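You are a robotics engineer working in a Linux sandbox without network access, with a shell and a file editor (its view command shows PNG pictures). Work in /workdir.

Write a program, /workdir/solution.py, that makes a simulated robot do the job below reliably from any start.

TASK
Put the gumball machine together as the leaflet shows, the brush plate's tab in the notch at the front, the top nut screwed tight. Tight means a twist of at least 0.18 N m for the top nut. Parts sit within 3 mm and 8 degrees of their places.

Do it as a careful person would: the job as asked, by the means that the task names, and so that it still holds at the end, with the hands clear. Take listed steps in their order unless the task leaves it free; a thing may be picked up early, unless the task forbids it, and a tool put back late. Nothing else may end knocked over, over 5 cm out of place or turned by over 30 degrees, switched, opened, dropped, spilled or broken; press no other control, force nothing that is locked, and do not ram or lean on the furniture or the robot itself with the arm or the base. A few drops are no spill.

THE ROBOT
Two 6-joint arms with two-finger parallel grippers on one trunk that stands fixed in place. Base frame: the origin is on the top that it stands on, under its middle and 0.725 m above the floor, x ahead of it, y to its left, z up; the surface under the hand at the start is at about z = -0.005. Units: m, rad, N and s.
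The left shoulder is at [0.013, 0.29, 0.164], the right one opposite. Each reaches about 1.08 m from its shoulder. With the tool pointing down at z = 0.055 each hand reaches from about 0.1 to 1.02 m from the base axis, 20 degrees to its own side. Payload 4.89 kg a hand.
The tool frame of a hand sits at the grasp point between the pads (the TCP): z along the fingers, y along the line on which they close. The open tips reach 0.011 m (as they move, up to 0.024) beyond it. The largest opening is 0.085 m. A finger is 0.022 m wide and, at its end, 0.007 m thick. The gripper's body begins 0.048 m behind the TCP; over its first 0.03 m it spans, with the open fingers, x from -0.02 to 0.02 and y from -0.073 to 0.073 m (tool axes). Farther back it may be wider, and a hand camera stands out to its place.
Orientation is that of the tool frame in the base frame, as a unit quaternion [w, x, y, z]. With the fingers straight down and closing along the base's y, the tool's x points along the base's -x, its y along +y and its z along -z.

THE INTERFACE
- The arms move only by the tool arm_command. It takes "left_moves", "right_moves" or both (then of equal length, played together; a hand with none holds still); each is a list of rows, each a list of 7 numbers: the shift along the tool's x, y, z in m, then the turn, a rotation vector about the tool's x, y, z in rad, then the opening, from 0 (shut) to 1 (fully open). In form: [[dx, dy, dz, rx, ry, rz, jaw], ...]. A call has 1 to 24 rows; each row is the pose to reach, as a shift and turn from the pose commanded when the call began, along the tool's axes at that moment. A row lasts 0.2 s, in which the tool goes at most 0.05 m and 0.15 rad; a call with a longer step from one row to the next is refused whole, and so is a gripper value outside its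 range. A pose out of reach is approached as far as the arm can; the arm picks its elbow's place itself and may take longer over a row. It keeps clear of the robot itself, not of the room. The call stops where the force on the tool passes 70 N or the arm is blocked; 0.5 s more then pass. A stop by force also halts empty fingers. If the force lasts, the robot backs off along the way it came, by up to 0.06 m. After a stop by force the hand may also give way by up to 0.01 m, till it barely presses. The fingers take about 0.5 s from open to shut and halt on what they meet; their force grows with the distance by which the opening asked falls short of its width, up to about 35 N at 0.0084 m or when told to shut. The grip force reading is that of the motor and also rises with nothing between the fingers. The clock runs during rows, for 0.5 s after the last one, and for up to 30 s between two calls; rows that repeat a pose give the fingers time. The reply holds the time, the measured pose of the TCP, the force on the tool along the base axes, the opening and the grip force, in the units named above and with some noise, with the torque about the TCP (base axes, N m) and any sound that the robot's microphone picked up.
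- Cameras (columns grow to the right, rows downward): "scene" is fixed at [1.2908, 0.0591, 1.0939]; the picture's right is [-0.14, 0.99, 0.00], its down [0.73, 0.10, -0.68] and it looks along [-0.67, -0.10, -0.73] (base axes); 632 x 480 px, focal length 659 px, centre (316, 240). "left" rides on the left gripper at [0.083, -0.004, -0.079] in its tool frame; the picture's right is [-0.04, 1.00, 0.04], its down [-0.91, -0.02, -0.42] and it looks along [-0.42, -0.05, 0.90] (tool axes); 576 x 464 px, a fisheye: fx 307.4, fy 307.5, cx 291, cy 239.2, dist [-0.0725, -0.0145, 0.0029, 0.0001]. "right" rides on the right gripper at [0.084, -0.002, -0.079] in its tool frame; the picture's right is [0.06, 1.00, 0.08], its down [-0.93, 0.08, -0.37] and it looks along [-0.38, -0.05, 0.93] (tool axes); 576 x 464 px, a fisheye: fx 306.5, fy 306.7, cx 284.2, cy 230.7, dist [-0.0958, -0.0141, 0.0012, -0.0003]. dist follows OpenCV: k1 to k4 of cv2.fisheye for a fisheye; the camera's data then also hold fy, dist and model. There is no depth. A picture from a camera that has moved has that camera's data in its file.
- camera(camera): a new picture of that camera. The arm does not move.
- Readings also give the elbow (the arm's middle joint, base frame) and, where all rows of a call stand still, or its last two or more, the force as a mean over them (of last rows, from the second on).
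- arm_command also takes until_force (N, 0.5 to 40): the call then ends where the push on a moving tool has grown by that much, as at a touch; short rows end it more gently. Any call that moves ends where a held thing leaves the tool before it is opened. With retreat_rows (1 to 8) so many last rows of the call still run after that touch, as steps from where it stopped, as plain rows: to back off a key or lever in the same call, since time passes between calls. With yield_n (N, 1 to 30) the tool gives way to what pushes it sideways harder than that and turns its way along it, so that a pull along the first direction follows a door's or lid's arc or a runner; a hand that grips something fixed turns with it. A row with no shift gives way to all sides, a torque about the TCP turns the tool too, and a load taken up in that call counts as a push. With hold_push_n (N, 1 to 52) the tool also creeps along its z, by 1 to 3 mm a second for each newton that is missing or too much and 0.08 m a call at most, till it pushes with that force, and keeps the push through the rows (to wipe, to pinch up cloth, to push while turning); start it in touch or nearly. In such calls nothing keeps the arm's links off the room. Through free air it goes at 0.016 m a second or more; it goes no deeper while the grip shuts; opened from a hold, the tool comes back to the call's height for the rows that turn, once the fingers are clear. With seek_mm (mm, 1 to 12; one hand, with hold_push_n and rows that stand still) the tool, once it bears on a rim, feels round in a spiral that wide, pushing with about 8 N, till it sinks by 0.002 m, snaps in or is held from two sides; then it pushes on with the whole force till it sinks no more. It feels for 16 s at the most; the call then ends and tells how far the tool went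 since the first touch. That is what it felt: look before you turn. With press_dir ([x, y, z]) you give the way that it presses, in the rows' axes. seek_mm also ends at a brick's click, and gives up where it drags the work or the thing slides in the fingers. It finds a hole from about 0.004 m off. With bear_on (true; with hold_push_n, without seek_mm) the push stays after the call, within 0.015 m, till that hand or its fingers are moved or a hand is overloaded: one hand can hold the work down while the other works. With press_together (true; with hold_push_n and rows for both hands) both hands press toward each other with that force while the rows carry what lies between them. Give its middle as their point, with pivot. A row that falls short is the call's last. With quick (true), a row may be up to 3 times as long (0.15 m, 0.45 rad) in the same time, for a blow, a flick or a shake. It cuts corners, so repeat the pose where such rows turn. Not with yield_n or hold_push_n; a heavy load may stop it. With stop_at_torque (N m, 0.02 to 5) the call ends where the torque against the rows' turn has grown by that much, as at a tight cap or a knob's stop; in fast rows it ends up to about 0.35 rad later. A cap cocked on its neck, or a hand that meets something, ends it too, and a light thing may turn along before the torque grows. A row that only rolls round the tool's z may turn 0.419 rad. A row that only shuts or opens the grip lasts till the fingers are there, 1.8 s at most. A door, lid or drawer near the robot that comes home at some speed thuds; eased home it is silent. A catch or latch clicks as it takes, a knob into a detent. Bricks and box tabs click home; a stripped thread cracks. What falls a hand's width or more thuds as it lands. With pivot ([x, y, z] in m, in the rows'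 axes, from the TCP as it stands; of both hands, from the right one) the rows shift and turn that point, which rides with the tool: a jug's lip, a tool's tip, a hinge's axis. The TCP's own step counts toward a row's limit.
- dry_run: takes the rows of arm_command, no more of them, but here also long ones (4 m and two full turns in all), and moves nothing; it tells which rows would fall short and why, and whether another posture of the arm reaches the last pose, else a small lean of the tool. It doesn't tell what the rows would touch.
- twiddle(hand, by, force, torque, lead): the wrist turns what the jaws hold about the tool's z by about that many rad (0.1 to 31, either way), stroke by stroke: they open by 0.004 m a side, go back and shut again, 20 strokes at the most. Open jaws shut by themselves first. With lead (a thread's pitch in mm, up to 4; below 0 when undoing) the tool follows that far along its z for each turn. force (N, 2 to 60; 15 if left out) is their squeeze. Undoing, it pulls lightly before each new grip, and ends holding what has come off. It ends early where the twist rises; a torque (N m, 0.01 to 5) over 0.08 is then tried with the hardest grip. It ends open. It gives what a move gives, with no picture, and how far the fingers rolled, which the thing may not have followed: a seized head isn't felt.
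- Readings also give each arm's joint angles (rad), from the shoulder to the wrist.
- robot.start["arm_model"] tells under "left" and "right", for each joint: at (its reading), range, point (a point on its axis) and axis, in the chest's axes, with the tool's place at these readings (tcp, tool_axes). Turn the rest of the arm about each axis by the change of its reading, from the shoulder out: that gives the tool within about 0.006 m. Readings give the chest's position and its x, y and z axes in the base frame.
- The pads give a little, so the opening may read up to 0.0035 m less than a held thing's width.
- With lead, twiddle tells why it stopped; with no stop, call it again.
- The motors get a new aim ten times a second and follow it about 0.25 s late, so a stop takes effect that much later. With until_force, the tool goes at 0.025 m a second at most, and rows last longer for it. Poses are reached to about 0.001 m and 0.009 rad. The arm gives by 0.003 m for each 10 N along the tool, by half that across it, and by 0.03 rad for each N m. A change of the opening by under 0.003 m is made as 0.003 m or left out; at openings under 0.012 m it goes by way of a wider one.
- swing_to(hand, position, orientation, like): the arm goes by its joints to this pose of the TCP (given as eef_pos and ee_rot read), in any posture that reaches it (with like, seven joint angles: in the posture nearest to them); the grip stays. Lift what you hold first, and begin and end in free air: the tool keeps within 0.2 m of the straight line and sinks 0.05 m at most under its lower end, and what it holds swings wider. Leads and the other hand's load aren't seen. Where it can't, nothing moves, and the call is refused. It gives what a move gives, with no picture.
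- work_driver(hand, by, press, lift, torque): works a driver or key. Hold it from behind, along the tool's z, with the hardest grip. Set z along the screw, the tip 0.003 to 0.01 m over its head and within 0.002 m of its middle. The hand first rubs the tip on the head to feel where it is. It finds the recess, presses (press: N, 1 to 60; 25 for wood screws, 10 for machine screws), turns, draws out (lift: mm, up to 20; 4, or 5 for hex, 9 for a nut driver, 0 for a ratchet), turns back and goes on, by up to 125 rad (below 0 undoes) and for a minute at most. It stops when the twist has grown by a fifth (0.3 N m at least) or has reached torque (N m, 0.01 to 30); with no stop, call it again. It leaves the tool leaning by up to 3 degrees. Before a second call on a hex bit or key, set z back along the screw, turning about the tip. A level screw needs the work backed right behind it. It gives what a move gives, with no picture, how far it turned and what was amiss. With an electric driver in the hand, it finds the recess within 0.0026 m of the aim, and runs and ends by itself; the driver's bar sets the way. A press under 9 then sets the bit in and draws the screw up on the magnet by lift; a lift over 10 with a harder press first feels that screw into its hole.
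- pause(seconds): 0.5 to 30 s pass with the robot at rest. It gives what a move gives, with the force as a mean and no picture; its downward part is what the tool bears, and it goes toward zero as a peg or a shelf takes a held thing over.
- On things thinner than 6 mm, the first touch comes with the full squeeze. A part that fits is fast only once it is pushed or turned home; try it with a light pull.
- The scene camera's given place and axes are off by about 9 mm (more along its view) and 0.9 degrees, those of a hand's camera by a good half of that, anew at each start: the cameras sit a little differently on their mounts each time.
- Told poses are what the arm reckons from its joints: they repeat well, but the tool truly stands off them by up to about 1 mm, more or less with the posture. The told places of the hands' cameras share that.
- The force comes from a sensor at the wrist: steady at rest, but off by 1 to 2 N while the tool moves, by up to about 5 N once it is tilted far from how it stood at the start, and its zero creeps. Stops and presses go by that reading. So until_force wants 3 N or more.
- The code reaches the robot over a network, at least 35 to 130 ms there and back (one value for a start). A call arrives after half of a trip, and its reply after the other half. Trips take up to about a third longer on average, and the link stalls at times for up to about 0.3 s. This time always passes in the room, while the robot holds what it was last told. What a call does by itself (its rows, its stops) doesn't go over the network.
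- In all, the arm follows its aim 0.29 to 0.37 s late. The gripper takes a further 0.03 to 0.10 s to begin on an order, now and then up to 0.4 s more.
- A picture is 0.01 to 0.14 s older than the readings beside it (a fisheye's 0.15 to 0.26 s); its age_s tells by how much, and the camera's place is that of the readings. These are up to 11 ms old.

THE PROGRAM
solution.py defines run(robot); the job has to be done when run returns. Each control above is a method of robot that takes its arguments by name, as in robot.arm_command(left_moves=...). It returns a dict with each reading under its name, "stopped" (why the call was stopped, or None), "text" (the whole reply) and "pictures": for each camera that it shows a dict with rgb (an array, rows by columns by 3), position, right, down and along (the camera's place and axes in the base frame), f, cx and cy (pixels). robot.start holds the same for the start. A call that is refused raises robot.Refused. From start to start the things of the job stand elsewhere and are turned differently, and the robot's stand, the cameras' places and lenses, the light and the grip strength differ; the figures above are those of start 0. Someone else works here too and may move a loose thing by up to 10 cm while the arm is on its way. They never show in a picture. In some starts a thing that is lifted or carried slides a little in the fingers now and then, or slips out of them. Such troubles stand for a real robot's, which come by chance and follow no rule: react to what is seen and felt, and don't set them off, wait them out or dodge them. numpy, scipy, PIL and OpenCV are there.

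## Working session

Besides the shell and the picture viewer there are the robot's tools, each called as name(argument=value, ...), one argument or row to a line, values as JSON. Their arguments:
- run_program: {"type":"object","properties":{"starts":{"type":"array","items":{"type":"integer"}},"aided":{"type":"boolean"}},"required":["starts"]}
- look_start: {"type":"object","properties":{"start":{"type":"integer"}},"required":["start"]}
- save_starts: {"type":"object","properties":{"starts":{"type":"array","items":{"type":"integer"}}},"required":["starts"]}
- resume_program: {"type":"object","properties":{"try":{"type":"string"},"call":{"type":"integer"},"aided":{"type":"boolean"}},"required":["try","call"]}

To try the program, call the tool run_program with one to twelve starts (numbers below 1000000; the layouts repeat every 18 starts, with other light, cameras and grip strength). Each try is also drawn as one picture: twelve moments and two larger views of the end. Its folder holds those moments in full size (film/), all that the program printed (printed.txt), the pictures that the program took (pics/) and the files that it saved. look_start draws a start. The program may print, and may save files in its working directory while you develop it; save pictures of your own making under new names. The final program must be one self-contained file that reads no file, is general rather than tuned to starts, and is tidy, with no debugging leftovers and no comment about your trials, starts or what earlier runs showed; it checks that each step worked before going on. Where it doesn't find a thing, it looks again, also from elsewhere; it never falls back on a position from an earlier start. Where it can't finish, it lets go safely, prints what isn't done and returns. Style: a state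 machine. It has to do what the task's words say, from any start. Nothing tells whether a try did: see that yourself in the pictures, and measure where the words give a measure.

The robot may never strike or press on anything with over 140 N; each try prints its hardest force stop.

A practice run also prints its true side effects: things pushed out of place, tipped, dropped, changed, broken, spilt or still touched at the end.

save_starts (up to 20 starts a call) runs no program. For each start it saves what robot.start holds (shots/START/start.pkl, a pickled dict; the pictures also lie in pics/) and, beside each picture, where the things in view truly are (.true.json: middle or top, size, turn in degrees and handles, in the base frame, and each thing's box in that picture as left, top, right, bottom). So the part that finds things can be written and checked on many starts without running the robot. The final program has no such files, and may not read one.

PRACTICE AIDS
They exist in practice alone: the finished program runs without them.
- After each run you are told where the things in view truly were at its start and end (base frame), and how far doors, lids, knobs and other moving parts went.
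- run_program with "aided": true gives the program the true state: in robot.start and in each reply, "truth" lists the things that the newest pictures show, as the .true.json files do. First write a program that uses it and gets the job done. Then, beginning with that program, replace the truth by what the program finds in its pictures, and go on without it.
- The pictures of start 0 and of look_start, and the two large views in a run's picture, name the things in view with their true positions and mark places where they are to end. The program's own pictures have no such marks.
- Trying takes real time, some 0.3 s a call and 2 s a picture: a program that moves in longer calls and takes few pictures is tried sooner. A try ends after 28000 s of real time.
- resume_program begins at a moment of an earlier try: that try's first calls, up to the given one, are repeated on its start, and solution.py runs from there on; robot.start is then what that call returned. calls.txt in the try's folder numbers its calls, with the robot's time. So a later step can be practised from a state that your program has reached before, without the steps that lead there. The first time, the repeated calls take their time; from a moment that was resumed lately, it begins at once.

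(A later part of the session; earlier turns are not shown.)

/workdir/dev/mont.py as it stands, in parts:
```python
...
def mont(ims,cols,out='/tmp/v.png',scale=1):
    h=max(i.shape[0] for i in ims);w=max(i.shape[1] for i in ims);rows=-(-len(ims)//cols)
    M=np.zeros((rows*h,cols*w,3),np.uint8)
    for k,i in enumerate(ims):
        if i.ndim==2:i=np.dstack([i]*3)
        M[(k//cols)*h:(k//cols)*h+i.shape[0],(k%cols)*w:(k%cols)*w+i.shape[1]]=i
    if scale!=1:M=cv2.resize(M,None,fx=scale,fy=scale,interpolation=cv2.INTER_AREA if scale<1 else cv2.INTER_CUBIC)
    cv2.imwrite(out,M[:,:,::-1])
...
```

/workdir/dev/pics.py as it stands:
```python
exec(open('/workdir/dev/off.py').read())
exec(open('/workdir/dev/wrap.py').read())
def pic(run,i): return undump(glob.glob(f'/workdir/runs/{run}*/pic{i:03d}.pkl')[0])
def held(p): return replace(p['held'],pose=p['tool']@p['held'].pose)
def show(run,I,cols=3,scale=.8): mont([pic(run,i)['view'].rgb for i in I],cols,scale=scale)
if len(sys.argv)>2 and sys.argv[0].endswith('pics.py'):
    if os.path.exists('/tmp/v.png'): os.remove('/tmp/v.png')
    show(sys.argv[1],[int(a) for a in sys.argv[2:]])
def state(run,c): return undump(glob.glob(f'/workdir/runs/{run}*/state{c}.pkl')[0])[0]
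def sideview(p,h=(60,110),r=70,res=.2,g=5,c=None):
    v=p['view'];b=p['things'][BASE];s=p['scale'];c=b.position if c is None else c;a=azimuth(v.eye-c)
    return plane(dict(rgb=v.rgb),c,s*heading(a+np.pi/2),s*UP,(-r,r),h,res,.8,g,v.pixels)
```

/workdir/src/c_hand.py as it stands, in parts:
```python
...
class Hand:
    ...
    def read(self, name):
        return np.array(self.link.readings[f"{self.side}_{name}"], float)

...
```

run_program(
  starts=[0,4,8,10],
  aided=true,
)

```text
start 0: the program ran to its end; ended at 873 s after 498 calls; force stops 0; side effects: none; picture: runs/035_start0/film.png
truly, at the start (base frame, m): candy wheel middle [0.52, -0.192, 0.009], turned 179.0 degrees; brush plate middle [0.373, 0.004, 0.003], turned 74.0 degrees; rod sleeve middle [0.24, -0.238, 0.036], turned -81.0 degrees; gasket middle [0.639, -0.306, -0.001], turned -49.0 degrees; globe middle [0.166, 0.175, 0.053], turned -151.0 degrees; gumball machine lid middle [0.489, -0.347, 0.011], turned -23.0 degrees; top nut middle [0.21, -0.124, 0.007], turned 105.0 degrees; leaflet middle [0.356, -0.508, 0.123], turned 146.0 degrees; gumball machine base middle [0.324, -0.137, 0.111], turned -175.0 degrees
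truly, at the end (base frame, m): candy wheel middle [0.326, -0.148, 0.081], turned -126.0 degrees; brush plate middle [0.324, -0.133, 0.101], turned -166.0 degrees; rod sleeve middle [0.24, -0.238, 0.036], turned -81.0 degrees; gasket middle [0.639, -0.306, -0.001], turned -49.0 degrees; globe middle [0.166, 0.175, 0.053], turned -151.0 degrees; gumball machine lid middle [0.489, -0.347, 0.011], turned -23.0 degrees; top nut middle [0.21, -0.124, 0.007], turned 105.0 degrees
 h 185.6 df [-0.1  0.2 -0.2]
    feel False h 140.8 df [-0.2  0.3 -0.3]
    feel False h 95.8 df [ 0.  -0.2  0.4]
    feel True h 89.8 df [ 0.  -0.4  0.8]
    feel True h 89.6 df [ 0.  -0.6  1.4]
    feel True h 89.3 df [-0.4 -0.3  0.9]
    feel True h 89.5 df [ 0.1 -0.8  1.9]
    feel True h 89.0 df [-0.1 -0.7  0.8]
    feel True h 89.0 df [ 0.  -0.9  1.6]
    feel True h 88.9 df [-0.2 -0.4  1.9]
    feel True h 89.2 df [-0.2 -0.7  1. ]
    feel True h 88.9 df [-0.1 -0.3  1.6]
    feel True h 88.8 df [ 0.1 -0.6  1.9]
    feel True h 89.1 df [ 0.2 -0.4  1.7]
    feel True h 89.0 df [ 0.1 -0.1  1.5]
    feel True h 88.7 df [-0.3 -0.6  1.8]
    feel True h 88.9 df [-0.3 -0.7  2. ]
    feel True h 89.0 df [ 0.4 -0.5  1.7]
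    feel True h 89.0 df [-0.4 -0.4  1.5]
    feel True h 89.0 df [ 0.3 -0.6  1.7]
    feel True h 88.8 df [ 3.2 -3.1  1.8]
    feel True h 89.8 df [ 2.3 -2.7  1.4]
    feel True h 91.1 df [ 3.9 -3.5  0.2]
    feel True h 89.7 df [ 2.7 -0.2  0.7]
    feel True h 90.3 df [2.9 0.3 1.8]
    feel True h 89.3 df [ 0.9 -1.4  1.3]
    feel True h 89.2 df [1.  1.1 2.4]
    feel True h 89.1 df [0.  0.2 1.7]
    feel True h 89.8 df [-0.2  0.3  0.1]
    feel True h 90.8 df [-0.4 -2.  -0.7]
    feel True h 91.2 df [-0.4  0.1  0.9]
    feel True h 90.5 df [-2.1  0.   0.4]
    feel True h 90.1 df [-4.  -1.9 -0.5]
    feel True h 91.1 df [-2.3 -3.1  0.6]
    feel True h 90.9 df [ 0.5 -2.8 -0.4]
    feel True h 90.3 df [ 1.3 -3.6 -2. ]
    feel True h 91.1 df [ 2.5 -5.9  3.9]
    feel True h 90.7 df [ 2.9 -2.4 -0.4]
    feel True h 89.9 df [ 1.2 -0.8  0.8]
    feel True h 90.2 df [ 3.2 -2.7  3.3]
LOWER: the brush plate does not go down to its seat
[call 491 t 828 real 1153] 1 RECOVER
[call 492 t 836 real 1163] 1 SET_DOWN
SET_DOWN: no free way for the left arm
[call 492 t 836 real 1167] 1 RECOVER
[call 492 t 836 real 1167] 1 SET_DOWN
SET_DOWN: no free way for the left arm
[call 492 t 836 real 1170] 1 RECOVER
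[call 492 t 836 real 1170] 1 SET_DOWN
SET_DOWN: no free way for the left arm
[call 492 t 836 real 1173] 1 RECOVER
[call 492 t 836 real 1173] 1 SET_DOWN
SET_DOWN: no free way for the left arm
[call 492 t 836 real 1175] 1 RECOVER
[call 492 t 836 real 1175] 1 SET_DOWN
SET_DOWN: no free way for the left arm
[call 492 t 836 real 1178] 1 RECOVER
[call 492 t 836 real 1178] 1 SET_DOWN
SET_DOWN: no free way for the left arm
[call 492 t 836 real 1181] 1 FINISH
    feel True h 97.8 df [ 0.2 -0.5  2.6]
not fitted: brush plate, rod sleeve, gasket, globe, lid, top nut

start 4: the program ran to its end; ended at 911 s after 395 calls; force stops 0; side effects: none; picture: runs/035_start4/film.png
truly, at the start (base frame, m): candy wheel middle [0.716, -0.394, 0.008], turned -66.0 degrees; brush plate middle [0.785, -0.167, 0.003], turned -48.0 degrees; rod sleeve middle [0.495, -0.259, 0.036], turned -133.0 degrees; gasket middle [0.699, -0.649, -0.002], turned 154.0 degrees; globe middle [0.542, 0.045, 0.054], turned -3.0 degrees; gumball machine lid middle [0.555, -0.48, 0.01], turned -31.0 degrees; top nut middle [0.689, -0.059, 0.006], turned 88.0 degrees; gumball machine base middle [0.63, -0.251, 0.113], turned 41.0 degrees; thumb nut middle [0.503, 0.286, 0.007], turned -40.0 degrees
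truly, at the end (base frame, m): candy wheel middle [0.625, -0.246, 0.083], turned -79.0 degrees; brush plate middle [0.636, -0.258, 0.089], turned 42.0 degrees; rod sleeve middle [0.626, -0.246, 0.14], turned -171.0 degrees; gasket middle [0.626, -0.246, 0.072], turned 146.0 degrees; globe middle [0.626, -0.247, 0.136], turned -30.0 degrees; gumball machine lid middle [0.626, -0.247, 0.206], turned -105.0 degrees; top nut middle [0.626, -0.246, 0.235], turned -12.0 degrees; leaflet middle [0.271, -0.487, 0.124], turned 79.0 degrees; gumball machine base middle [0.63, -0.251, 0.113], turned 41.0 degrees
 seen 1.00 shift [ 0.4 -1.1  0. ] yaw 0.0 true-est [ 0.  1. -1.]
[call 333 t 621 real 775] 6 GRASP
    fit top nut pic 85 agree 0.74 seen 0.81 shift [-0.1 -0.2  0. ] yaw 0.0 true-est [ 0.  0. -1.]
    hold pic 86 agree 0.85 free 0.84 slide [ 0.  -0.2  0.3] turn [0. 0. 0.] true-est [-0.  0. -0.]
[call 341 t 630 real 783] 6 SET_DOWN
    route [[0.69, -0.06, 0.03, -0.53], [0.7, 0.03, 0.03, -0.39], [0.7, 0.03, 0.03, -0.39]]
    hold pic 87 agree 0.86 free 0.86 slide [ 0.  -0.  -0.1] turn [-0.  0. -0.] true-est [-1.  1. -1.]
    feel True h -0.2 df [-0.1  0.1  1.2]
[call 348 t 643 real 793] 6 CHOOSE
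    grip right (0, -11) 0 yaws 22 360 room 23 
[call 348 t 643 real 793] 6 APPROACH
    fit top nut pic 88 agree 0.96 seen 1.00 shift [0.2 0.9 0. ] yaw 0.0 true-est [-0.  0. -1.]
    fit top nut pic 89 agree 0.85 seen 1.00 shift [0.3 0.  0. ] yaw 0.0 true-est [-1.  0. -1.]
[call 354 t 656 real 803] 6 GRASP
    fit top nut pic 90 agree 0.86 seen 0.85 shift [ 0.5 -0.4  0. ] yaw 0.0 true-est [-1. -1. -1.]
    hold pic 91 agree 0.90 free 0.92 slide [ 0.   0.2 -0.2] turn [-0.  0.  0.] true-est [-2. -1. -1.]
[call 362 t 665 real 812] 6 CARRY
    route [[0.7, 0.03, 0.03, 0.39], [0.7, 0.03, 0.15, 0.39], [0.73, -0.16, 0.15, 0.0], [0.73, -0.16, 0.26, 0.0], [0.63, -0.25, 0.26, 0.0]]
[call 364 t 674 real 821] 6 AIM
    hold pic 92 agree 0.68 free 0.73 slide [-0.  -0.1  0.1] turn [ 0. -0.  0.] true-est [-1.  0. -1.]
    fit lid pic 94 agree 0.78 seen 2.00 shift [0.  1.1 2.3] yaw 0.0 true-est [-1.  0. -1.]
    hold pic 95 agree 0.65 free 0.64 slide [0.  0.  0.3] turn [ 0.  0. -0.] true-est [-1. -0. -1.]
[call 371 t 682 real 831] 6 LOWER
    hold pic 96 agree 0.74 free 0.79 slide [ 0.  -0.3  0. ] turn [-0. -0.  0.] true-est [-1. -0. -0.]
    feel True h 224.0 df [-0.3  0.4  1. ]
[call 375 t 686 real 837] 6 SCREW
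    feel True h 221.2 df [-2.   0.8 -3. ]
[call 380 t 700 real 879] 6 TIGHTEN
    twiddle 0.28 14.992 None
    twiddle 0.28 14.992 None
    ! 386 stopped: it turns too hard, or the strokes slip, at about 0.27 N m
    twiddle 0.28 1.78 it turns too hard, or the strokes slip, at about 0.27 N m
    twiddle 0.28 2.827 the twist at the wrist rose to the torque asked for
    twiddle 0.25 3.194 the twist at the wrist rose to the torque asked for
[call 391 t 905 real 1344] 6 INSPECT
    fit top nut pic 97 agree 0.73 seen 1.00 shift [0.8 0.2 0. ] yaw 0.0 true-est [-1.  0. -1.]
[call 393 t 906 real 1345] 6 NEXT
[call 393 t 906 real 1345] 7 FINISH
the gumball machine is put together

start 8: the program ran to its end; ended at 1259 s after 457 calls; force stops 0; side effects: none; picture: runs/035_start8/film.png
truly, at the start (base frame, m): candy wheel middle [0.16, 0.651, 0.004], turned -121.0 degrees; brush plate middle [0.198, 0.315, -0.001], turned -176.0 degrees; gasket middle [0.159, 0.846, -0.006], turned -106.0 degrees; globe middle [0.158, 0.148, 0.049], turned -172.0 degrees; gumball machine lid middle [0.34, 0.686, 0.006], turned 154.0 degrees; top nut middle [0.342, 0.241, 0.002], turned 68.0 degrees; thumb nut middle [0.404, -0.049, 0.004], turned 157.0 degrees; thumb nut middle [0.415, -0.099, 0.004], turned -180.0 degrees; scrap tray middle [0.241, -0.058, 0.004], turned -83.0 degrees; thumb nut middle [0.406, -0.164, 0.004], turned 179.0 degrees; gumball machine base middle [0.258, 0.476, 0.107], turned -112.0 degrees; leaflet middle [0.568, 0.791, 0.122], turned -104.0 degrees; leaflet middle [0.593, -0.246, 0.122], turned -91.0 degrees
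truly, at the end (base frame, m): candy wheel middle [0.266, 0.477, 0.077], turned -111.0 degrees; brush plate middle [0.251, 0.483, 0.083], turned -112.0 degrees; gasket middle [0.266, 0.478, 0.067], turned 171.0 degrees; globe middle [0.266, 0.478, 0.129], turned -82.0 degrees; gumball machine lid middle [0.266, 0.478, 0.198], turned 164.0 degrees; top nut middle [0.265, 0.477, 0.226], turned -55.0 degrees; leaflet middle [0.568, 0.791, 0.122], turned -104.0 degrees; gumball machine base middle [0.259, 0.48, 0.107], turned -113.0 degrees
0.  0. -0.] true-est [0. 0. 1.]
[call 391 t 948 real 1042] 5 LOWER
    hold pic 108 agree 0.67 free 0.69 slide [-0.  -0.4 -0.3] turn [-0. -0.  0.] true-est [ 0. -0.  0.]
    feel True h 195.2 df [ 0.7 -0.3 -0.8]
    feel True h 196.0 df [-0.9 -0.2 -0.4]
    feel True h 194.7 df [0.1 0.5 0. ]
    feel True h 195.8 df [1.6 0.1 0.1]
    feel True h 192.4 df [ 0.  -0.4  0. ]
    feel True h 191.9 df [ 2.5 -2.3  1.1]
    feel True h 190.7 df [1.6 1.9 2.1]
    feel True h 189.2 df [-0.7  3.2  1.7]
[call 409 t 973 real 1112] 5 RELEASE
[call 412 t 977 real 1118] 5 INSPECT
    fit lid pic 109 agree 0.78 seen 1.00 shift [0.2 0.5 0. ] yaw 0.0 true-est [-0.  0.  1.]
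[call 414 t 979 real 1120] 5 NEXT
[call 414 t 979 real 1120] 6 CHOOSE
    grip left (0, -11) 0 yaws 352 412 room 1 
[call 414 t 979 real 1121] 6 APPROACH
    fit top nut pic 110 agree 1.00 seen 1.00 shift [-1.4  0.1  0. ] yaw 0.0 true-est [-0.  1.  0.]
    fit top nut pic 111 agree 0.91 seen 1.00 shift [0.2 0.4 0. ] yaw 0.0 true-est [-0.  1.  0.]
[call 419 t 989 real 1129] 6 GRASP
    fit top nut pic 112 agree 0.57 seen 0.81 shift [ 0. -0.  0.] yaw 0.0 true-est [-0. -0.  0.]
    hold pic 113 agree 0.55 free 0.68 slide [0.  0.3 0. ] turn [ 0.  0. -0.] true-est [ 0. -0.  0.]
[call 427 t 998 real 1138] 6 CARRY
    route [[0.34, 0.24, 0.03, -0.13], [0.34, 0.24, 0.15, -0.13], [0.39, 0.47, 0.15, 0.39], [0.39, 0.47, 0.25, 0.39], [0.26, 0.47, 0.25, 0.92]]
[call 429 t 1010 real 1149] 6 AIM
    hold pic 114 agree 0.71 free 0.76 slide [ 0.   0.3 -0.1] turn [-0.  0.  0.] true-est [ 0. -0.  0.]
    fit lid pic 116 agree 0.78 seen 2.00 shift [ 1.9  4.5 -0.8] yaw 0.0 true-est [ 0. -1.  2.]
    hold pic 117 agree 0.60 free 0.70 slide [-0.   0.1 -0.3] turn [ 0.  0. -0.] true-est [0. 0. 1.]
[call 436 t 1018 real 1170] 6 LOWER
    hold pic 118 agree 0.67 free 0.66 slide [0.  0.1 0.3] turn [ 0.  0. -0.] true-est [-0. -0.  1.]
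    feel True h 222.2 df [-0.2  0.4  0.8]
[call 440 t 1023 real 1177] 6 SCREW
    feel True h 221.4 df [-3.1  1.  -3.6]
[call 445 t 1037 real 1221] 6 TIGHTEN
    twiddle 0.28 14.992 None
    twiddle 0.28 14.992 None
    twiddle 0.28 5.969 the twist at the wrist rose to the torque asked for
    twiddle 0.28 4.206 the twist at the wrist rose to the torque asked for
[call 454 t 1254 real 1663] 6 INSPECT
    fit top nut pic 119 agree 0.77 seen 1.00 shift [-0.4 -0.5  0. ] yaw 0.0 true-est [-0. -0.  1.]
[call 456 t 1256 real 1665] 6 NEXT
[call 456 t 1256 real 1665] 7 FINISH
the gumball machine is put together

start 10: the program ran to its end; ended at 1053 s after 379 calls; force stops 0; side effects: none; picture: runs/035_start10/film.png
truly, at the start (base frame, m): candy wheel middle [0.824, -0.325, 0.015], turned -128.0 degrees; brush plate middle [0.696, 0.003, 0.009], turned -176.0 degrees; rod sleeve middle [0.416, -0.477, 0.045], turned -154.0 degrees; gasket middle [0.637, -0.533, 0.004], turned -130.0 degrees; globe middle [0.738, 0.166, 0.065], turned 2.0 degrees; gumball machine lid middle [0.581, -0.351, 0.017], turned -46.0 degrees; top nut middle [0.466, 0.051, 0.013], turned -118.0 degrees; leaflet middle [0.274, -0.419, 0.135], turned 86.0 degrees; thumb nut middle [0.502, 0.376, 0.013], turned -6.0 degrees; gumball machine base middle [0.623, -0.164, 0.129], turned 32.0 degrees; scrap tray middle [0.66, 0.365, 0.012], turned 94.0 degrees
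truly, at the end (base frame, m): candy wheel middle [0.62, -0.158, 0.096], turned 34.0 degrees; brush plate middle [0.82, -0.115, 0.006], turned -65.0 degrees; rod sleeve middle [0.416, -0.477, 0.045], turned -154.0 degrees; gasket middle [0.637, -0.533, 0.004], turned -130.0 degrees; globe middle [0.738, 0.166, 0.065], turned 2.0 degrees; gumball machine lid middle [0.581, -0.351, 0.017], turned -46.0 degrees; top nut middle [0.466, 0.051, 0.013], turned -118.0 degrees; leaflet middle [0.274, -0.419, 0.135], turned 86.0 degrees
e pic 91 False
    find brush plate pic 92 False
    find brush plate pic 93 False
    find brush plate pic 94 False
    find brush plate pic 95 False
    find brush plate pic 96 False
    find brush plate pic 97 False
    find brush plate pic 98 False
SEEK: not found: brush plate
[call 292 t 766 real 798] 1 RECOVER
[call 292 t 766 real 798] 1 SEEK
    fit base pic 100 agree 0.77 seen 1.93 shift [-0.4  0.2  0. ] yaw -0.5 true-est [-0.  0.  1.] yaw -0
    find brush plate pic 100 False
    fit brush plate pic 100 agree 0.32 seen 2.00 shift [-1.2  0.4 -3.1] yaw -0.1 true-est [212.  27. -93.] yaw 83
    fit brush plate pic 100 agree 0.33 seen 2.00 shift [-0.  -0.1  0.6] yaw 0.1 true-est [212.  27. -93.] yaw 83
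    find brush plate pic 100 False
    find brush plate pic 101 False
    find brush plate pic 102 False
    find brush plate pic 103 False
    find brush plate pic 104 False
    find brush plate pic 105 False
    find brush plate pic 106 False
    find brush plate pic 107 False
    find brush plate pic 108 False
    find brush plate pic 109 False
    find brush plate pic 110 False
    find brush plate pic 111 False
    find brush plate pic 112 False
    find brush plate pic 113 False
    find brush plate pic 114 False
    find brush plate pic 115 False
SEEK: not found: brush plate
[call 335 t 911 real 941] 1 RECOVER
[call 335 t 911 real 941] 1 SEEK
    fit base pic 117 agree 0.85 seen 2.00 shift [0.5 0.1 0. ] yaw 0.7 true-est [-1.  0.  1.] yaw -1
    find brush plate pic 117 False
    fit brush plate pic 117 agree 0.30 seen 2.00 shift [ 0.3  2.1 -5.9] yaw 0.4 true-est [212.  26. -89.] yaw 76
    fit brush plate pic 117 agree 0.31 seen 2.00 shift [ 0.2 -0.1  0.2] yaw 0.4 true-est [212.  26. -89.] yaw 75
    find brush plate pic 117 False
    find brush plate pic 118 False
    find brush plate pic 119 False
    find brush plate pic 120 False
    find brush plate pic 121 False
    find brush plate pic 122 False
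    find brush plate pic 123 False
    find brush plate pic 124 False
    find brush plate pic 125 False
    find brush plate pic 126 False
    find brush plate pic 127 False
    find brush plate pic 128 False
    find brush plate pic 129 False
    find brush plate pic 130 False
    find brush plate pic 131 False
    find brush plate pic 132 False
SEEK: not found: brush plate
[call 377 t 1046 real 1080] 1 RECOVER
[call 377 t 1046 real 1080] 1 SEEK
[call 377 t 1046 real 1080] 1 FINISH
not fitted: brush plate, rod sleeve, gasket, globe, lid, top nut
```

```bash
cd /workdir; cat > dev/brief.sh <<'E'
#!/bin/bash
# troubles of runs
for d in /workdir/runs/$1*; do echo "== $d"; grep -n -E '^[A-Z_]+:|^the |^not |SLID|  ! |Traceback|Error' $d/printed.txt | cut -c1-150 | head -${2:-25}; done
E
chmod +x dev/brief.sh; dev/brief.sh 035; head -52 runs/035_start0/printed.txt | cut -c1-170
```

```text
== /workdir/runs/035_start0
37:    SLID pic 27 agree 0.65 free 0.68 slide [-1.2 -0.2  1.3] turn [-2.5 -1.3 -0.6] true-est [ 0. -1.  2.] yaw -0
39:    SLID pic 30 agree 0.43 free 0.48 slide [ 0.   0.4 -4.1] turn [ 0.1 -0.  -0.1] true-est [ 5. -0. -2.] yaw -10
82:LOWER: the brush plate does not go down to its seat
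130:LOWER: the brush plate does not go down to its seat
134:    SLID pic 37 agree 0.51 free 0.53 slide [-1.1 -0.8 -3.1] turn [-0.6  5.2  1.9] true-est [-3. -4. -3.] yaw -11
152:    SLID pic 46 agree 0.67 free 0.68 slide [ 0.7 -0.4 -0.7] turn [-1.9 -3.3 -2.3] true-est [ 2. -2.  0.] yaw 0
212:LOWER: the brush plate does not go down to its seat
260:LOWER: the brush plate does not go down to its seat
263:SET_DOWN: no free way for the left arm
266:SET_DOWN: no free way for the left arm
269:SET_DOWN: no free way for the left arm
272:SET_DOWN: no free way for the left arm
275:SET_DOWN: no free way for the left arm
278:SET_DOWN: no free way for the left arm
281:not fitted: brush plate, rod sleeve, gasket, globe, lid, top nut
== /workdir/runs/035_start10
12:    SLID pic 17 agree 0.69 free 0.99 slide [-7.1 -0.  10.1] turn [ 0.  -0.4  0.3] true-est [-0.  3.  1.] yaw -1
27:    SLID pic 25 agree 0.91 free 0.93 slide [ 0.   0.3 -0.3] turn [ 2.8  0.  -2.3] true-est [-0.  0.  2.] yaw 0
57:    ! 125 stopped in row 1 (left hand): the held thing left the tool; the commanded pose is now the measured one
58:GRASP: the brush plate slipped out of the fingers
80:    SLID pic 46 agree 0.64 free 0.65 slide [-3.8  0.6  3.5] turn [1.6 1.7 0.3] true-est [-2.  1.  4.] yaw 1
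82:AIM: the machine is not where it was
86:    ! 169 stopped in row 7 (left hand): the held thing left the tool; the commanded pose is now the measured one
87:SET_DOWN: the brush plate slipped out of the fingers
109:SEEK: not found: brush plate
132:SEEK: not found: brush plate
155:SEEK: not found: brush plate
178:SEEK: not found: brush plate
201:SEEK: not found: brush plate
205:not fitted: brush plate, rod sleeve, gasket, globe, lid, top nut
== /workdir/runs/035_start4
110:    SLID pic 60 agree 0.80 free 0.84 slide [-0.5  1.   1.6] turn [-0. -1. -0.] true-est [ 0. -1. -0.]
218:    ! 386 stopped: it turns too hard, or the strokes slip, at about 0.27 N m
226:the gumball machine is put together
== /workdir/runs/035_start8
5:APPROACH: no free way for the left arm
109:APPROACH: no free way for the left arm
119:APPROACH: no free way for the left arm
142:AIM: the gasket sits badly in the fingers
146:    SLID pic 62 agree 0.73 free 0.78 slide [0.  1.6 0.9] turn [0. 0. 0.] true-est [ 1. -2.  1.]
165:APPROACH: no free way for the left arm
279:the gumball machine is put together
[call 0 t 0 real 0] 0 SURVEY
[call 31 t 82 real 90] 0 CHOOSE
    grip right (56, 6) 0 yaws 15 21 room 45 
[call 31 t 82 real 90] 0 APPROACH
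    fit candy wheel pic 13 agree 1.00 seen 1.00 shift [1.2 1.1 0. ] yaw -0.2 true-est [-1. -0.  0.] yaw -0
    fit candy wheel pic 14 agree 1.00 seen 1.00 shift [-0.1  0.2  0. ] yaw -0.1 true-est [-1. -1.  0.] yaw 0
[call 36 t 100 real 102] 0 GRASP
    fit candy wheel pic 15 agree 1.00 seen 0.51 shift [-0.3  0.3  0. ] yaw -0.4 true-est [-1.  0.  0.] yaw -1
    hold pic 16 agree 0.79 free 0.79 slide [-0.   0.3 -0.5] turn [-0.2  0.   0.1] true-est [-1. -0. -1.] yaw -0
[call 44 t 110 real 112] 0 CARRY
    route planner
[call 46 t 118 real 121] 0 AIM
    hold pic 17 agree 0.78 free 0.78 slide [-0.   0.   0.4] turn [-0.1 -0.   0.1] true-est [-1. -0.  0.] yaw 0
    fit base pic 19 agree 0.74 seen 1.24 shift [1.3 1.3 0.2] yaw -0.9 true-est [-2. -1. -0.] yaw 1
    hold pic 20 agree 0.85 free 0.85 slide [-0.  -0.1 -0.8] turn [-0.4  0.   0.3] true-est [-1. -1. -1.] yaw 0
[call 53 t 127 real 135] 0 LOWER
    hold pic 21 agree 0.84 free 0.84 slide [0.  0.1 0.6] turn [-0.  0.  0.] true-est [-1. -0. -0.] yaw 0
    feel False h 186.5 df [-0.3  0.1  0.6]
    feel False h 141.4 df [-0.3  1.   0.4]
    feel False h 96.3 df [ 0.5 -0.3 -1.2]
    feel True h 70.7 df [-0.3 -0.2  1. ]
[call 60 t 148 real 159] 0 RELEASE
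[call 63 t 154 real 163] 0 INSPECT
    fit candy wheel pic 22 agree 0.89 seen 1.00 shift [-0.3 -0.1  0. ] yaw -1.5 true-est [-1. -0.  0.] yaw 1
[call 65 t 156 real 165] 0 NEXT
[call 65 t 156 real 165] 1 CHOOSE
    grip right (56, 5) 0 yaws 60 172 room 50 
[call 65 t 156 real 165] 1 APPROACH
    fit brush plate pic 23 agree 0.89 seen 1.00 shift [1.1 1.5 0. ] yaw 1.4 true-est [-2. -1. -1.] yaw 0
    fit brush plate pic 24 agree 0.86 seen 1.00 shift [-0.1 -0.   0. ] yaw 0.1 true-est [-2. -1. -1.] yaw 0
[call 69 t 164 real 172] 1 GRASP
    fit brush plate pic 25 agree 0.77 seen 0.76 shift [-0.   0.2  0. ] yaw -0.3 true-est [-2. -1. -1.] yaw 1
    hold pic 26 agree 0.68 free 0.74 slide [-0.   0.1 -0.1] turn [-0.3  0.   0.2] true-est [-2. -1. -1.] yaw 1
[call 77 t 174 real 181] 1 CARRY
    route planner
[call 79 t 185 real 194] 1 AIM
    SLID pic 27 agree 0.65 free 0.68 slide [-1.2 -0.2  1.3] turn [-2.5 -1.3 -0.6] true-est [ 0. -1.  2.] yaw -0
    fit base pic 29 agree 0.78 seen 0.47 shift [-2.4 -2.2  0.3] yaw 0.8 true-est [ 1.  1. -0.] yaw 0
    SLID pic 30 agree 0.43 free 0.48 slide [ 0.   0.4 -4.1] turn [ 0.1 -0.  -0.1] true-est [ 5. -0. -2.] yaw -10
[call 86 t 193 real 206] 1 LOWER
    hold pic 31 agree 0.47 free 0.53 slide [-0.   0.1 -0.2] turn [-0.9  0.   0.6] true-est [ 4. -1. -1.] yaw -9
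    feel False h 185.7 df [0.4 0.2 0.3]
    feel False h 140.2 df [0.3 0.3 0.1]
    feel False h 95.9 df [-0.2 -0.3 -0.1]
    feel True h 92.8 df [ 0.   0.7 -0.3]
    feel True h 92.0 df [-0.2  0.6  1.1]
    feel True h 91.6 df [0.7 0.1 1. ]
    feel True h 91.1 df [0.2 0.6 2.6]
    feel True h 91.1 df [ 0.2 -0.2  1.8]
    feel True h 90.9 df [0.7 0.1 1.8]
    feel True h 91.2 df [-0.9 -0.5  1.7]
    feel True h 92.8 df [-1.1  1.3  0. ]
```

```bash
cd /workdir && sed -n 40,72p runs/035_start10/printed.txt | cut -c1-190
```

```text
[call 93 t 226 real 237] 1 APPROACH
    fit brush plate pic 28 agree 0.84 seen 1.00 shift [ 0.6 -0.8  0. ] yaw 0.7 true-est [ 1. -0.  2.] yaw -1
    fit brush plate pic 29 agree 0.93 seen 1.00 shift [0.  0.4 0. ] yaw -0.3 true-est [ 0. -1.  2.] yaw -1
[call 98 t 240 real 248] 1 GRASP
    fit brush plate pic 30 agree 0.76 seen 0.75 shift [0.8 0.2 0. ] yaw -2.0 true-est [-1. -1.  2.] yaw 1
    hold pic 31 agree 0.76 free 0.78 slide [-0.  -0.1  0.1] turn [ 0.  -0.  -0.2] true-est [-1. -1.  2.] yaw 1
[call 106 t 250 real 258] 1 SET_DOWN
    route [[0.7, -0.02, 0.04, 0.66], [0.83, -0.04, 0.04, 1.9], [0.83, -0.04, 0.04, 1.9]]
    hold pic 32 agree 0.66 free 0.64 slide [ 0.   0.6 -0.5] turn [-0.   0.   0.2] true-est [ 2. -1.  2.] yaw 1
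    feel True h 0.1 df [-0.5  0.2  1.6]
[call 113 t 266 real 275] 1 CHOOSE
    grip left (50, 0) 0 yaws 68 -153 room 26 
[call 113 t 266 real 275] 1 APPROACH
    fit brush plate pic 33 agree 0.91 seen 1.00 shift [ 0.6 -1.3  0. ] yaw 0.3 true-est [1. 1. 2.] yaw -0
    fit brush plate pic 34 agree 0.83 seen 1.00 shift [0.1 0.6 0. ] yaw -0.1 true-est [1. 0. 2.] yaw -0
[call 118 t 274 real 282] 1 GRASP
    fit brush plate pic 35 agree 0.80 seen 0.80 shift [-0.1 -0.8  0. ] yaw -0.7 true-est [1. 1. 2.] yaw 0
    ! 125 stopped in row 1 (left hand): the held thing left the tool; the commanded pose is now the measured one
GRASP: the brush plate slipped out of the fingers
[call 125 t 282 real 289] 1 RECOVER
[call 130 t 289 real 294] 1 SEEK
    fit base pic 37 agree 0.82 seen 2.00 shift [-0.9 -0.9  0. ] yaw -0.2 true-est [-0.  1.  1.] yaw -1
    find brush plate pic 37 False
    fit brush plate pic 37 agree 0.37 seen 2.00 shift [-0.3  1.3 -4.6] yaw -1.2 true-est [206. 108. -88.] yaw 33
    fit brush plate pic 37 agree 0.39 seen 2.00 shift [ 0.   0.6 -2.7] yaw -0.7 true-est [206. 107. -86.] yaw 34
    find brush plate pic 37 False
    find brush plate pic 38 False
    find brush plate pic 39 ('0.87', 0.0, array([ 0.8312, -0.043 ,  0.0074]), array([0., 0., 1.]), 'true-est [1. 1. 2.] yaw 0')
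    find brush plate pic 41 ('0.85', 0.0, array([ 0.8319, -0.0424,  0.0074]), array([0., 0., 1.]), 'true-est [0. 0. 2.] yaw -0')
[call 145 t 331 real 332] 1 CHOOSE
    grip left (50, 0) 0 yaws 68 -145 room 26 
[call 145 t 331 real 332] 1 APPROACH
    fit brush plate pic 42 agree 0.88 seen 1.00 shift [-0.7 -0.2  0. ] yaw 0.3 true-est [1. 1. 2.] yaw -1
```

```bash
cd /workdir && sed -n 72,90p runs/035_start10/printed.txt | cut -c1-190; sed -n 130,175p runs/035_start0/printed.txt | cut -c1-170; cat > /tmp/a.py <<'E'
exec(open('/workdir/dev/pics.py').read())
ims=[pic('035_start0',i)['view'].rgb for i in(26,27,30,31)]+[pic('035_start10',i)['view'].rgb for i in(16,17,45,46,47,48,51,52)]
mont(ims,4,scale=.75)
E
rm -f /tmp/v.png; python /tmp/a.py
```

```text
    fit brush plate pic 42 agree 0.88 seen 1.00 shift [-0.7 -0.2  0. ] yaw 0.3 true-est [1. 1. 2.] yaw -1
    fit brush plate pic 43 agree 0.92 seen 1.00 shift [0.5 0.4 0. ] yaw -0.3 true-est [1. 0. 2.] yaw -0
[call 149 t 338 real 338] 1 GRASP
    fit brush plate pic 44 agree 0.88 seen 0.81 shift [-0.2 -0.7  0. ] yaw -0.4 true-est [ 2. -0.  2.] yaw 0
    hold pic 45 agree 0.77 free 0.81 slide [0.  0.1 0.3] turn [ 0.1  0.  -0.1] true-est [2. 0. 2.] yaw 0
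[call 157 t 348 real 348] 1 CARRY
    route planner
[call 160 t 365 real 367] 1 AIM
    SLID pic 46 agree 0.64 free 0.65 slide [-3.8  0.6  3.5] turn [1.6 1.7 0.3] true-est [-2.  1.  4.] yaw 1
    fit base pic 48 agree 0.00 seen 0.00 shift [0. 0. 0.] yaw 0.0 true-est [-0.  1.  1.] yaw -1
AIM: the machine is not where it was
[call 165 t 369 real 374] 1 RECOVER
[call 166 t 370 real 375] 1 SET_DOWN
    route planner
    ! 169 stopped in row 7 (left hand): the held thing left the tool; the commanded pose is now the measured one
SET_DOWN: the brush plate slipped out of the fingers
[call 169 t 382 real 389] 1 RECOVER
[call 173 t 386 real 393] 1 SEEK
    fit base pic 50 agree 0.82 seen 2.00 shift [0.1 0.3 0. ] yaw -0.1 true-est [-0.  1.  1.] yaw -1
LOWER: the brush plate does not go down to its seat
[call 252 t 438 real 598] 1 RECOVER
[call 253 t 446 real 607] 1 SET_DOWN
    route planner
    SLID pic 37 agree 0.51 free 0.53 slide [-1.1 -0.8 -3.1] turn [-0.6  5.2  1.9] true-est [-3. -4. -3.] yaw -11
    feel True h 3.8 df [-0.2 -0.7  1. ]
[call 261 t 467 real 631] 1 SEEK
    fit base pic 39 agree 0.73 seen 1.97 shift [1.1 0.6 0. ] yaw -0.5 true-est [ 0. -0. -0.] yaw 0
    find brush plate pic 39 ('0.59', 0.0, array([0.358 , 0.0093, 0.0035]), array([0., 0., 1.]), 'true-est [-1.  0. -1.] yaw 3')
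    find brush plate pic 39 ('0.59', 0.0, array([0.358 , 0.0093, 0.0035]), array([0., 0., 1.]), 'true-est [-1.  0. -1.] yaw 3')
    find brush plate pic 41 ('0.83', 0.0, array([0.3569, 0.0079, 0.0035]), array([0., 0., 1.]), 'true-est [ 0.  1. -1.] yaw 1')
[call 271 t 494 real 654] 1 CHOOSE
    grip left (50, 0) 0 yaws 75 198 room 46 
[call 271 t 494 real 654] 1 APPROACH
    fit brush plate pic 42 agree 0.88 seen 1.00 shift [0.8 1.6 0. ] yaw 0.6 true-est [-1. -1. -1.] yaw 0
    fit brush plate pic 43 agree 0.87 seen 1.00 shift [ 0.3 -0.   0. ] yaw 0.2 true-est [-1. -1. -1.] yaw 0
[call 277 t 509 real 664] 1 GRASP
    fit brush plate pic 44 agree 0.82 seen 0.81 shift [ 0.1 -0.1  0. ] yaw -0.1 true-est [-1. -1. -1.] yaw 0
    hold pic 45 agree 0.82 free 0.81 slide [ 0. -0.  0.] turn [-0.1  0.   0.1] true-est [-1. -1. -1.] yaw 0
[call 285 t 519 real 673] 1 CARRY
    route planner
[call 288 t 536 real 691] 1 AIM
    SLID pic 46 agree 0.67 free 0.68 slide [ 0.7 -0.4 -0.7] turn [-1.9 -3.3 -2.3] true-est [ 2. -2.  0.] yaw 0
    fit base pic 48 agree 0.82 seen 1.52 shift [-1.3 -0.5 -0.5] yaw 0.1 true-est [1. 0. 0.] yaw 0
    hold pic 49 agree 0.34 free 0.43 slide [-0.   0.1 -0.1] turn [-0.1  0.   0.1] true-est [-1. -1. -0.] yaw 10
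[call 295 t 544 real 703] 1 LOWER
    hold pic 50 agree 0.35 free 0.40 slide [-0.  -0.1  0.6] turn [ 0.1 -0.  -0.1] true-est [-1. -1. -1.] yaw 9
    feel False h 186.5 df [ 0.1 -0.3  0. ]
    feel False h 141.7 df [0.  0.4 0. ]
    feel False h 96.9 df [0.  0.  0.1]
    feel True h 91.7 df [-0.3 -0.5  0. ]
    feel True h 90.9 df [-0.2 -0.1  0.7]
    feel True h 90.7 df [ 0.3 -0.7  2. ]
    feel True h 90.5 df [-0.2 -0.6  1.1]
    feel True h 90.9 df [-0.2  0.2  1.1]
    feel True h 90.2 df [-0.1 -0.5  1.5]
    feel True h 90.3 df [ 0.  -0.2  1. ]
    feel True h 90.7 df [ 0.3 -0.4  2. ]
    feel True h 90.6 df [ 3.  -0.2  2.8]
    feel True h 90.5 df [0.5 2.2 1.6]
    feel True h 90.6 df [1.2 2.1 2.5]
    feel True h 90.4 df [0.  0.3 1.5]
    feel True h 90.4 df [-0.2 -0.9  0.9]
    feel True h 90.5 df [-0.9  0.   1.8]
    feel True h 90.5 df [-0.4 -0.7  1.9]
    feel True h 89.5 df [-0.3 -0.4  1. ]
```

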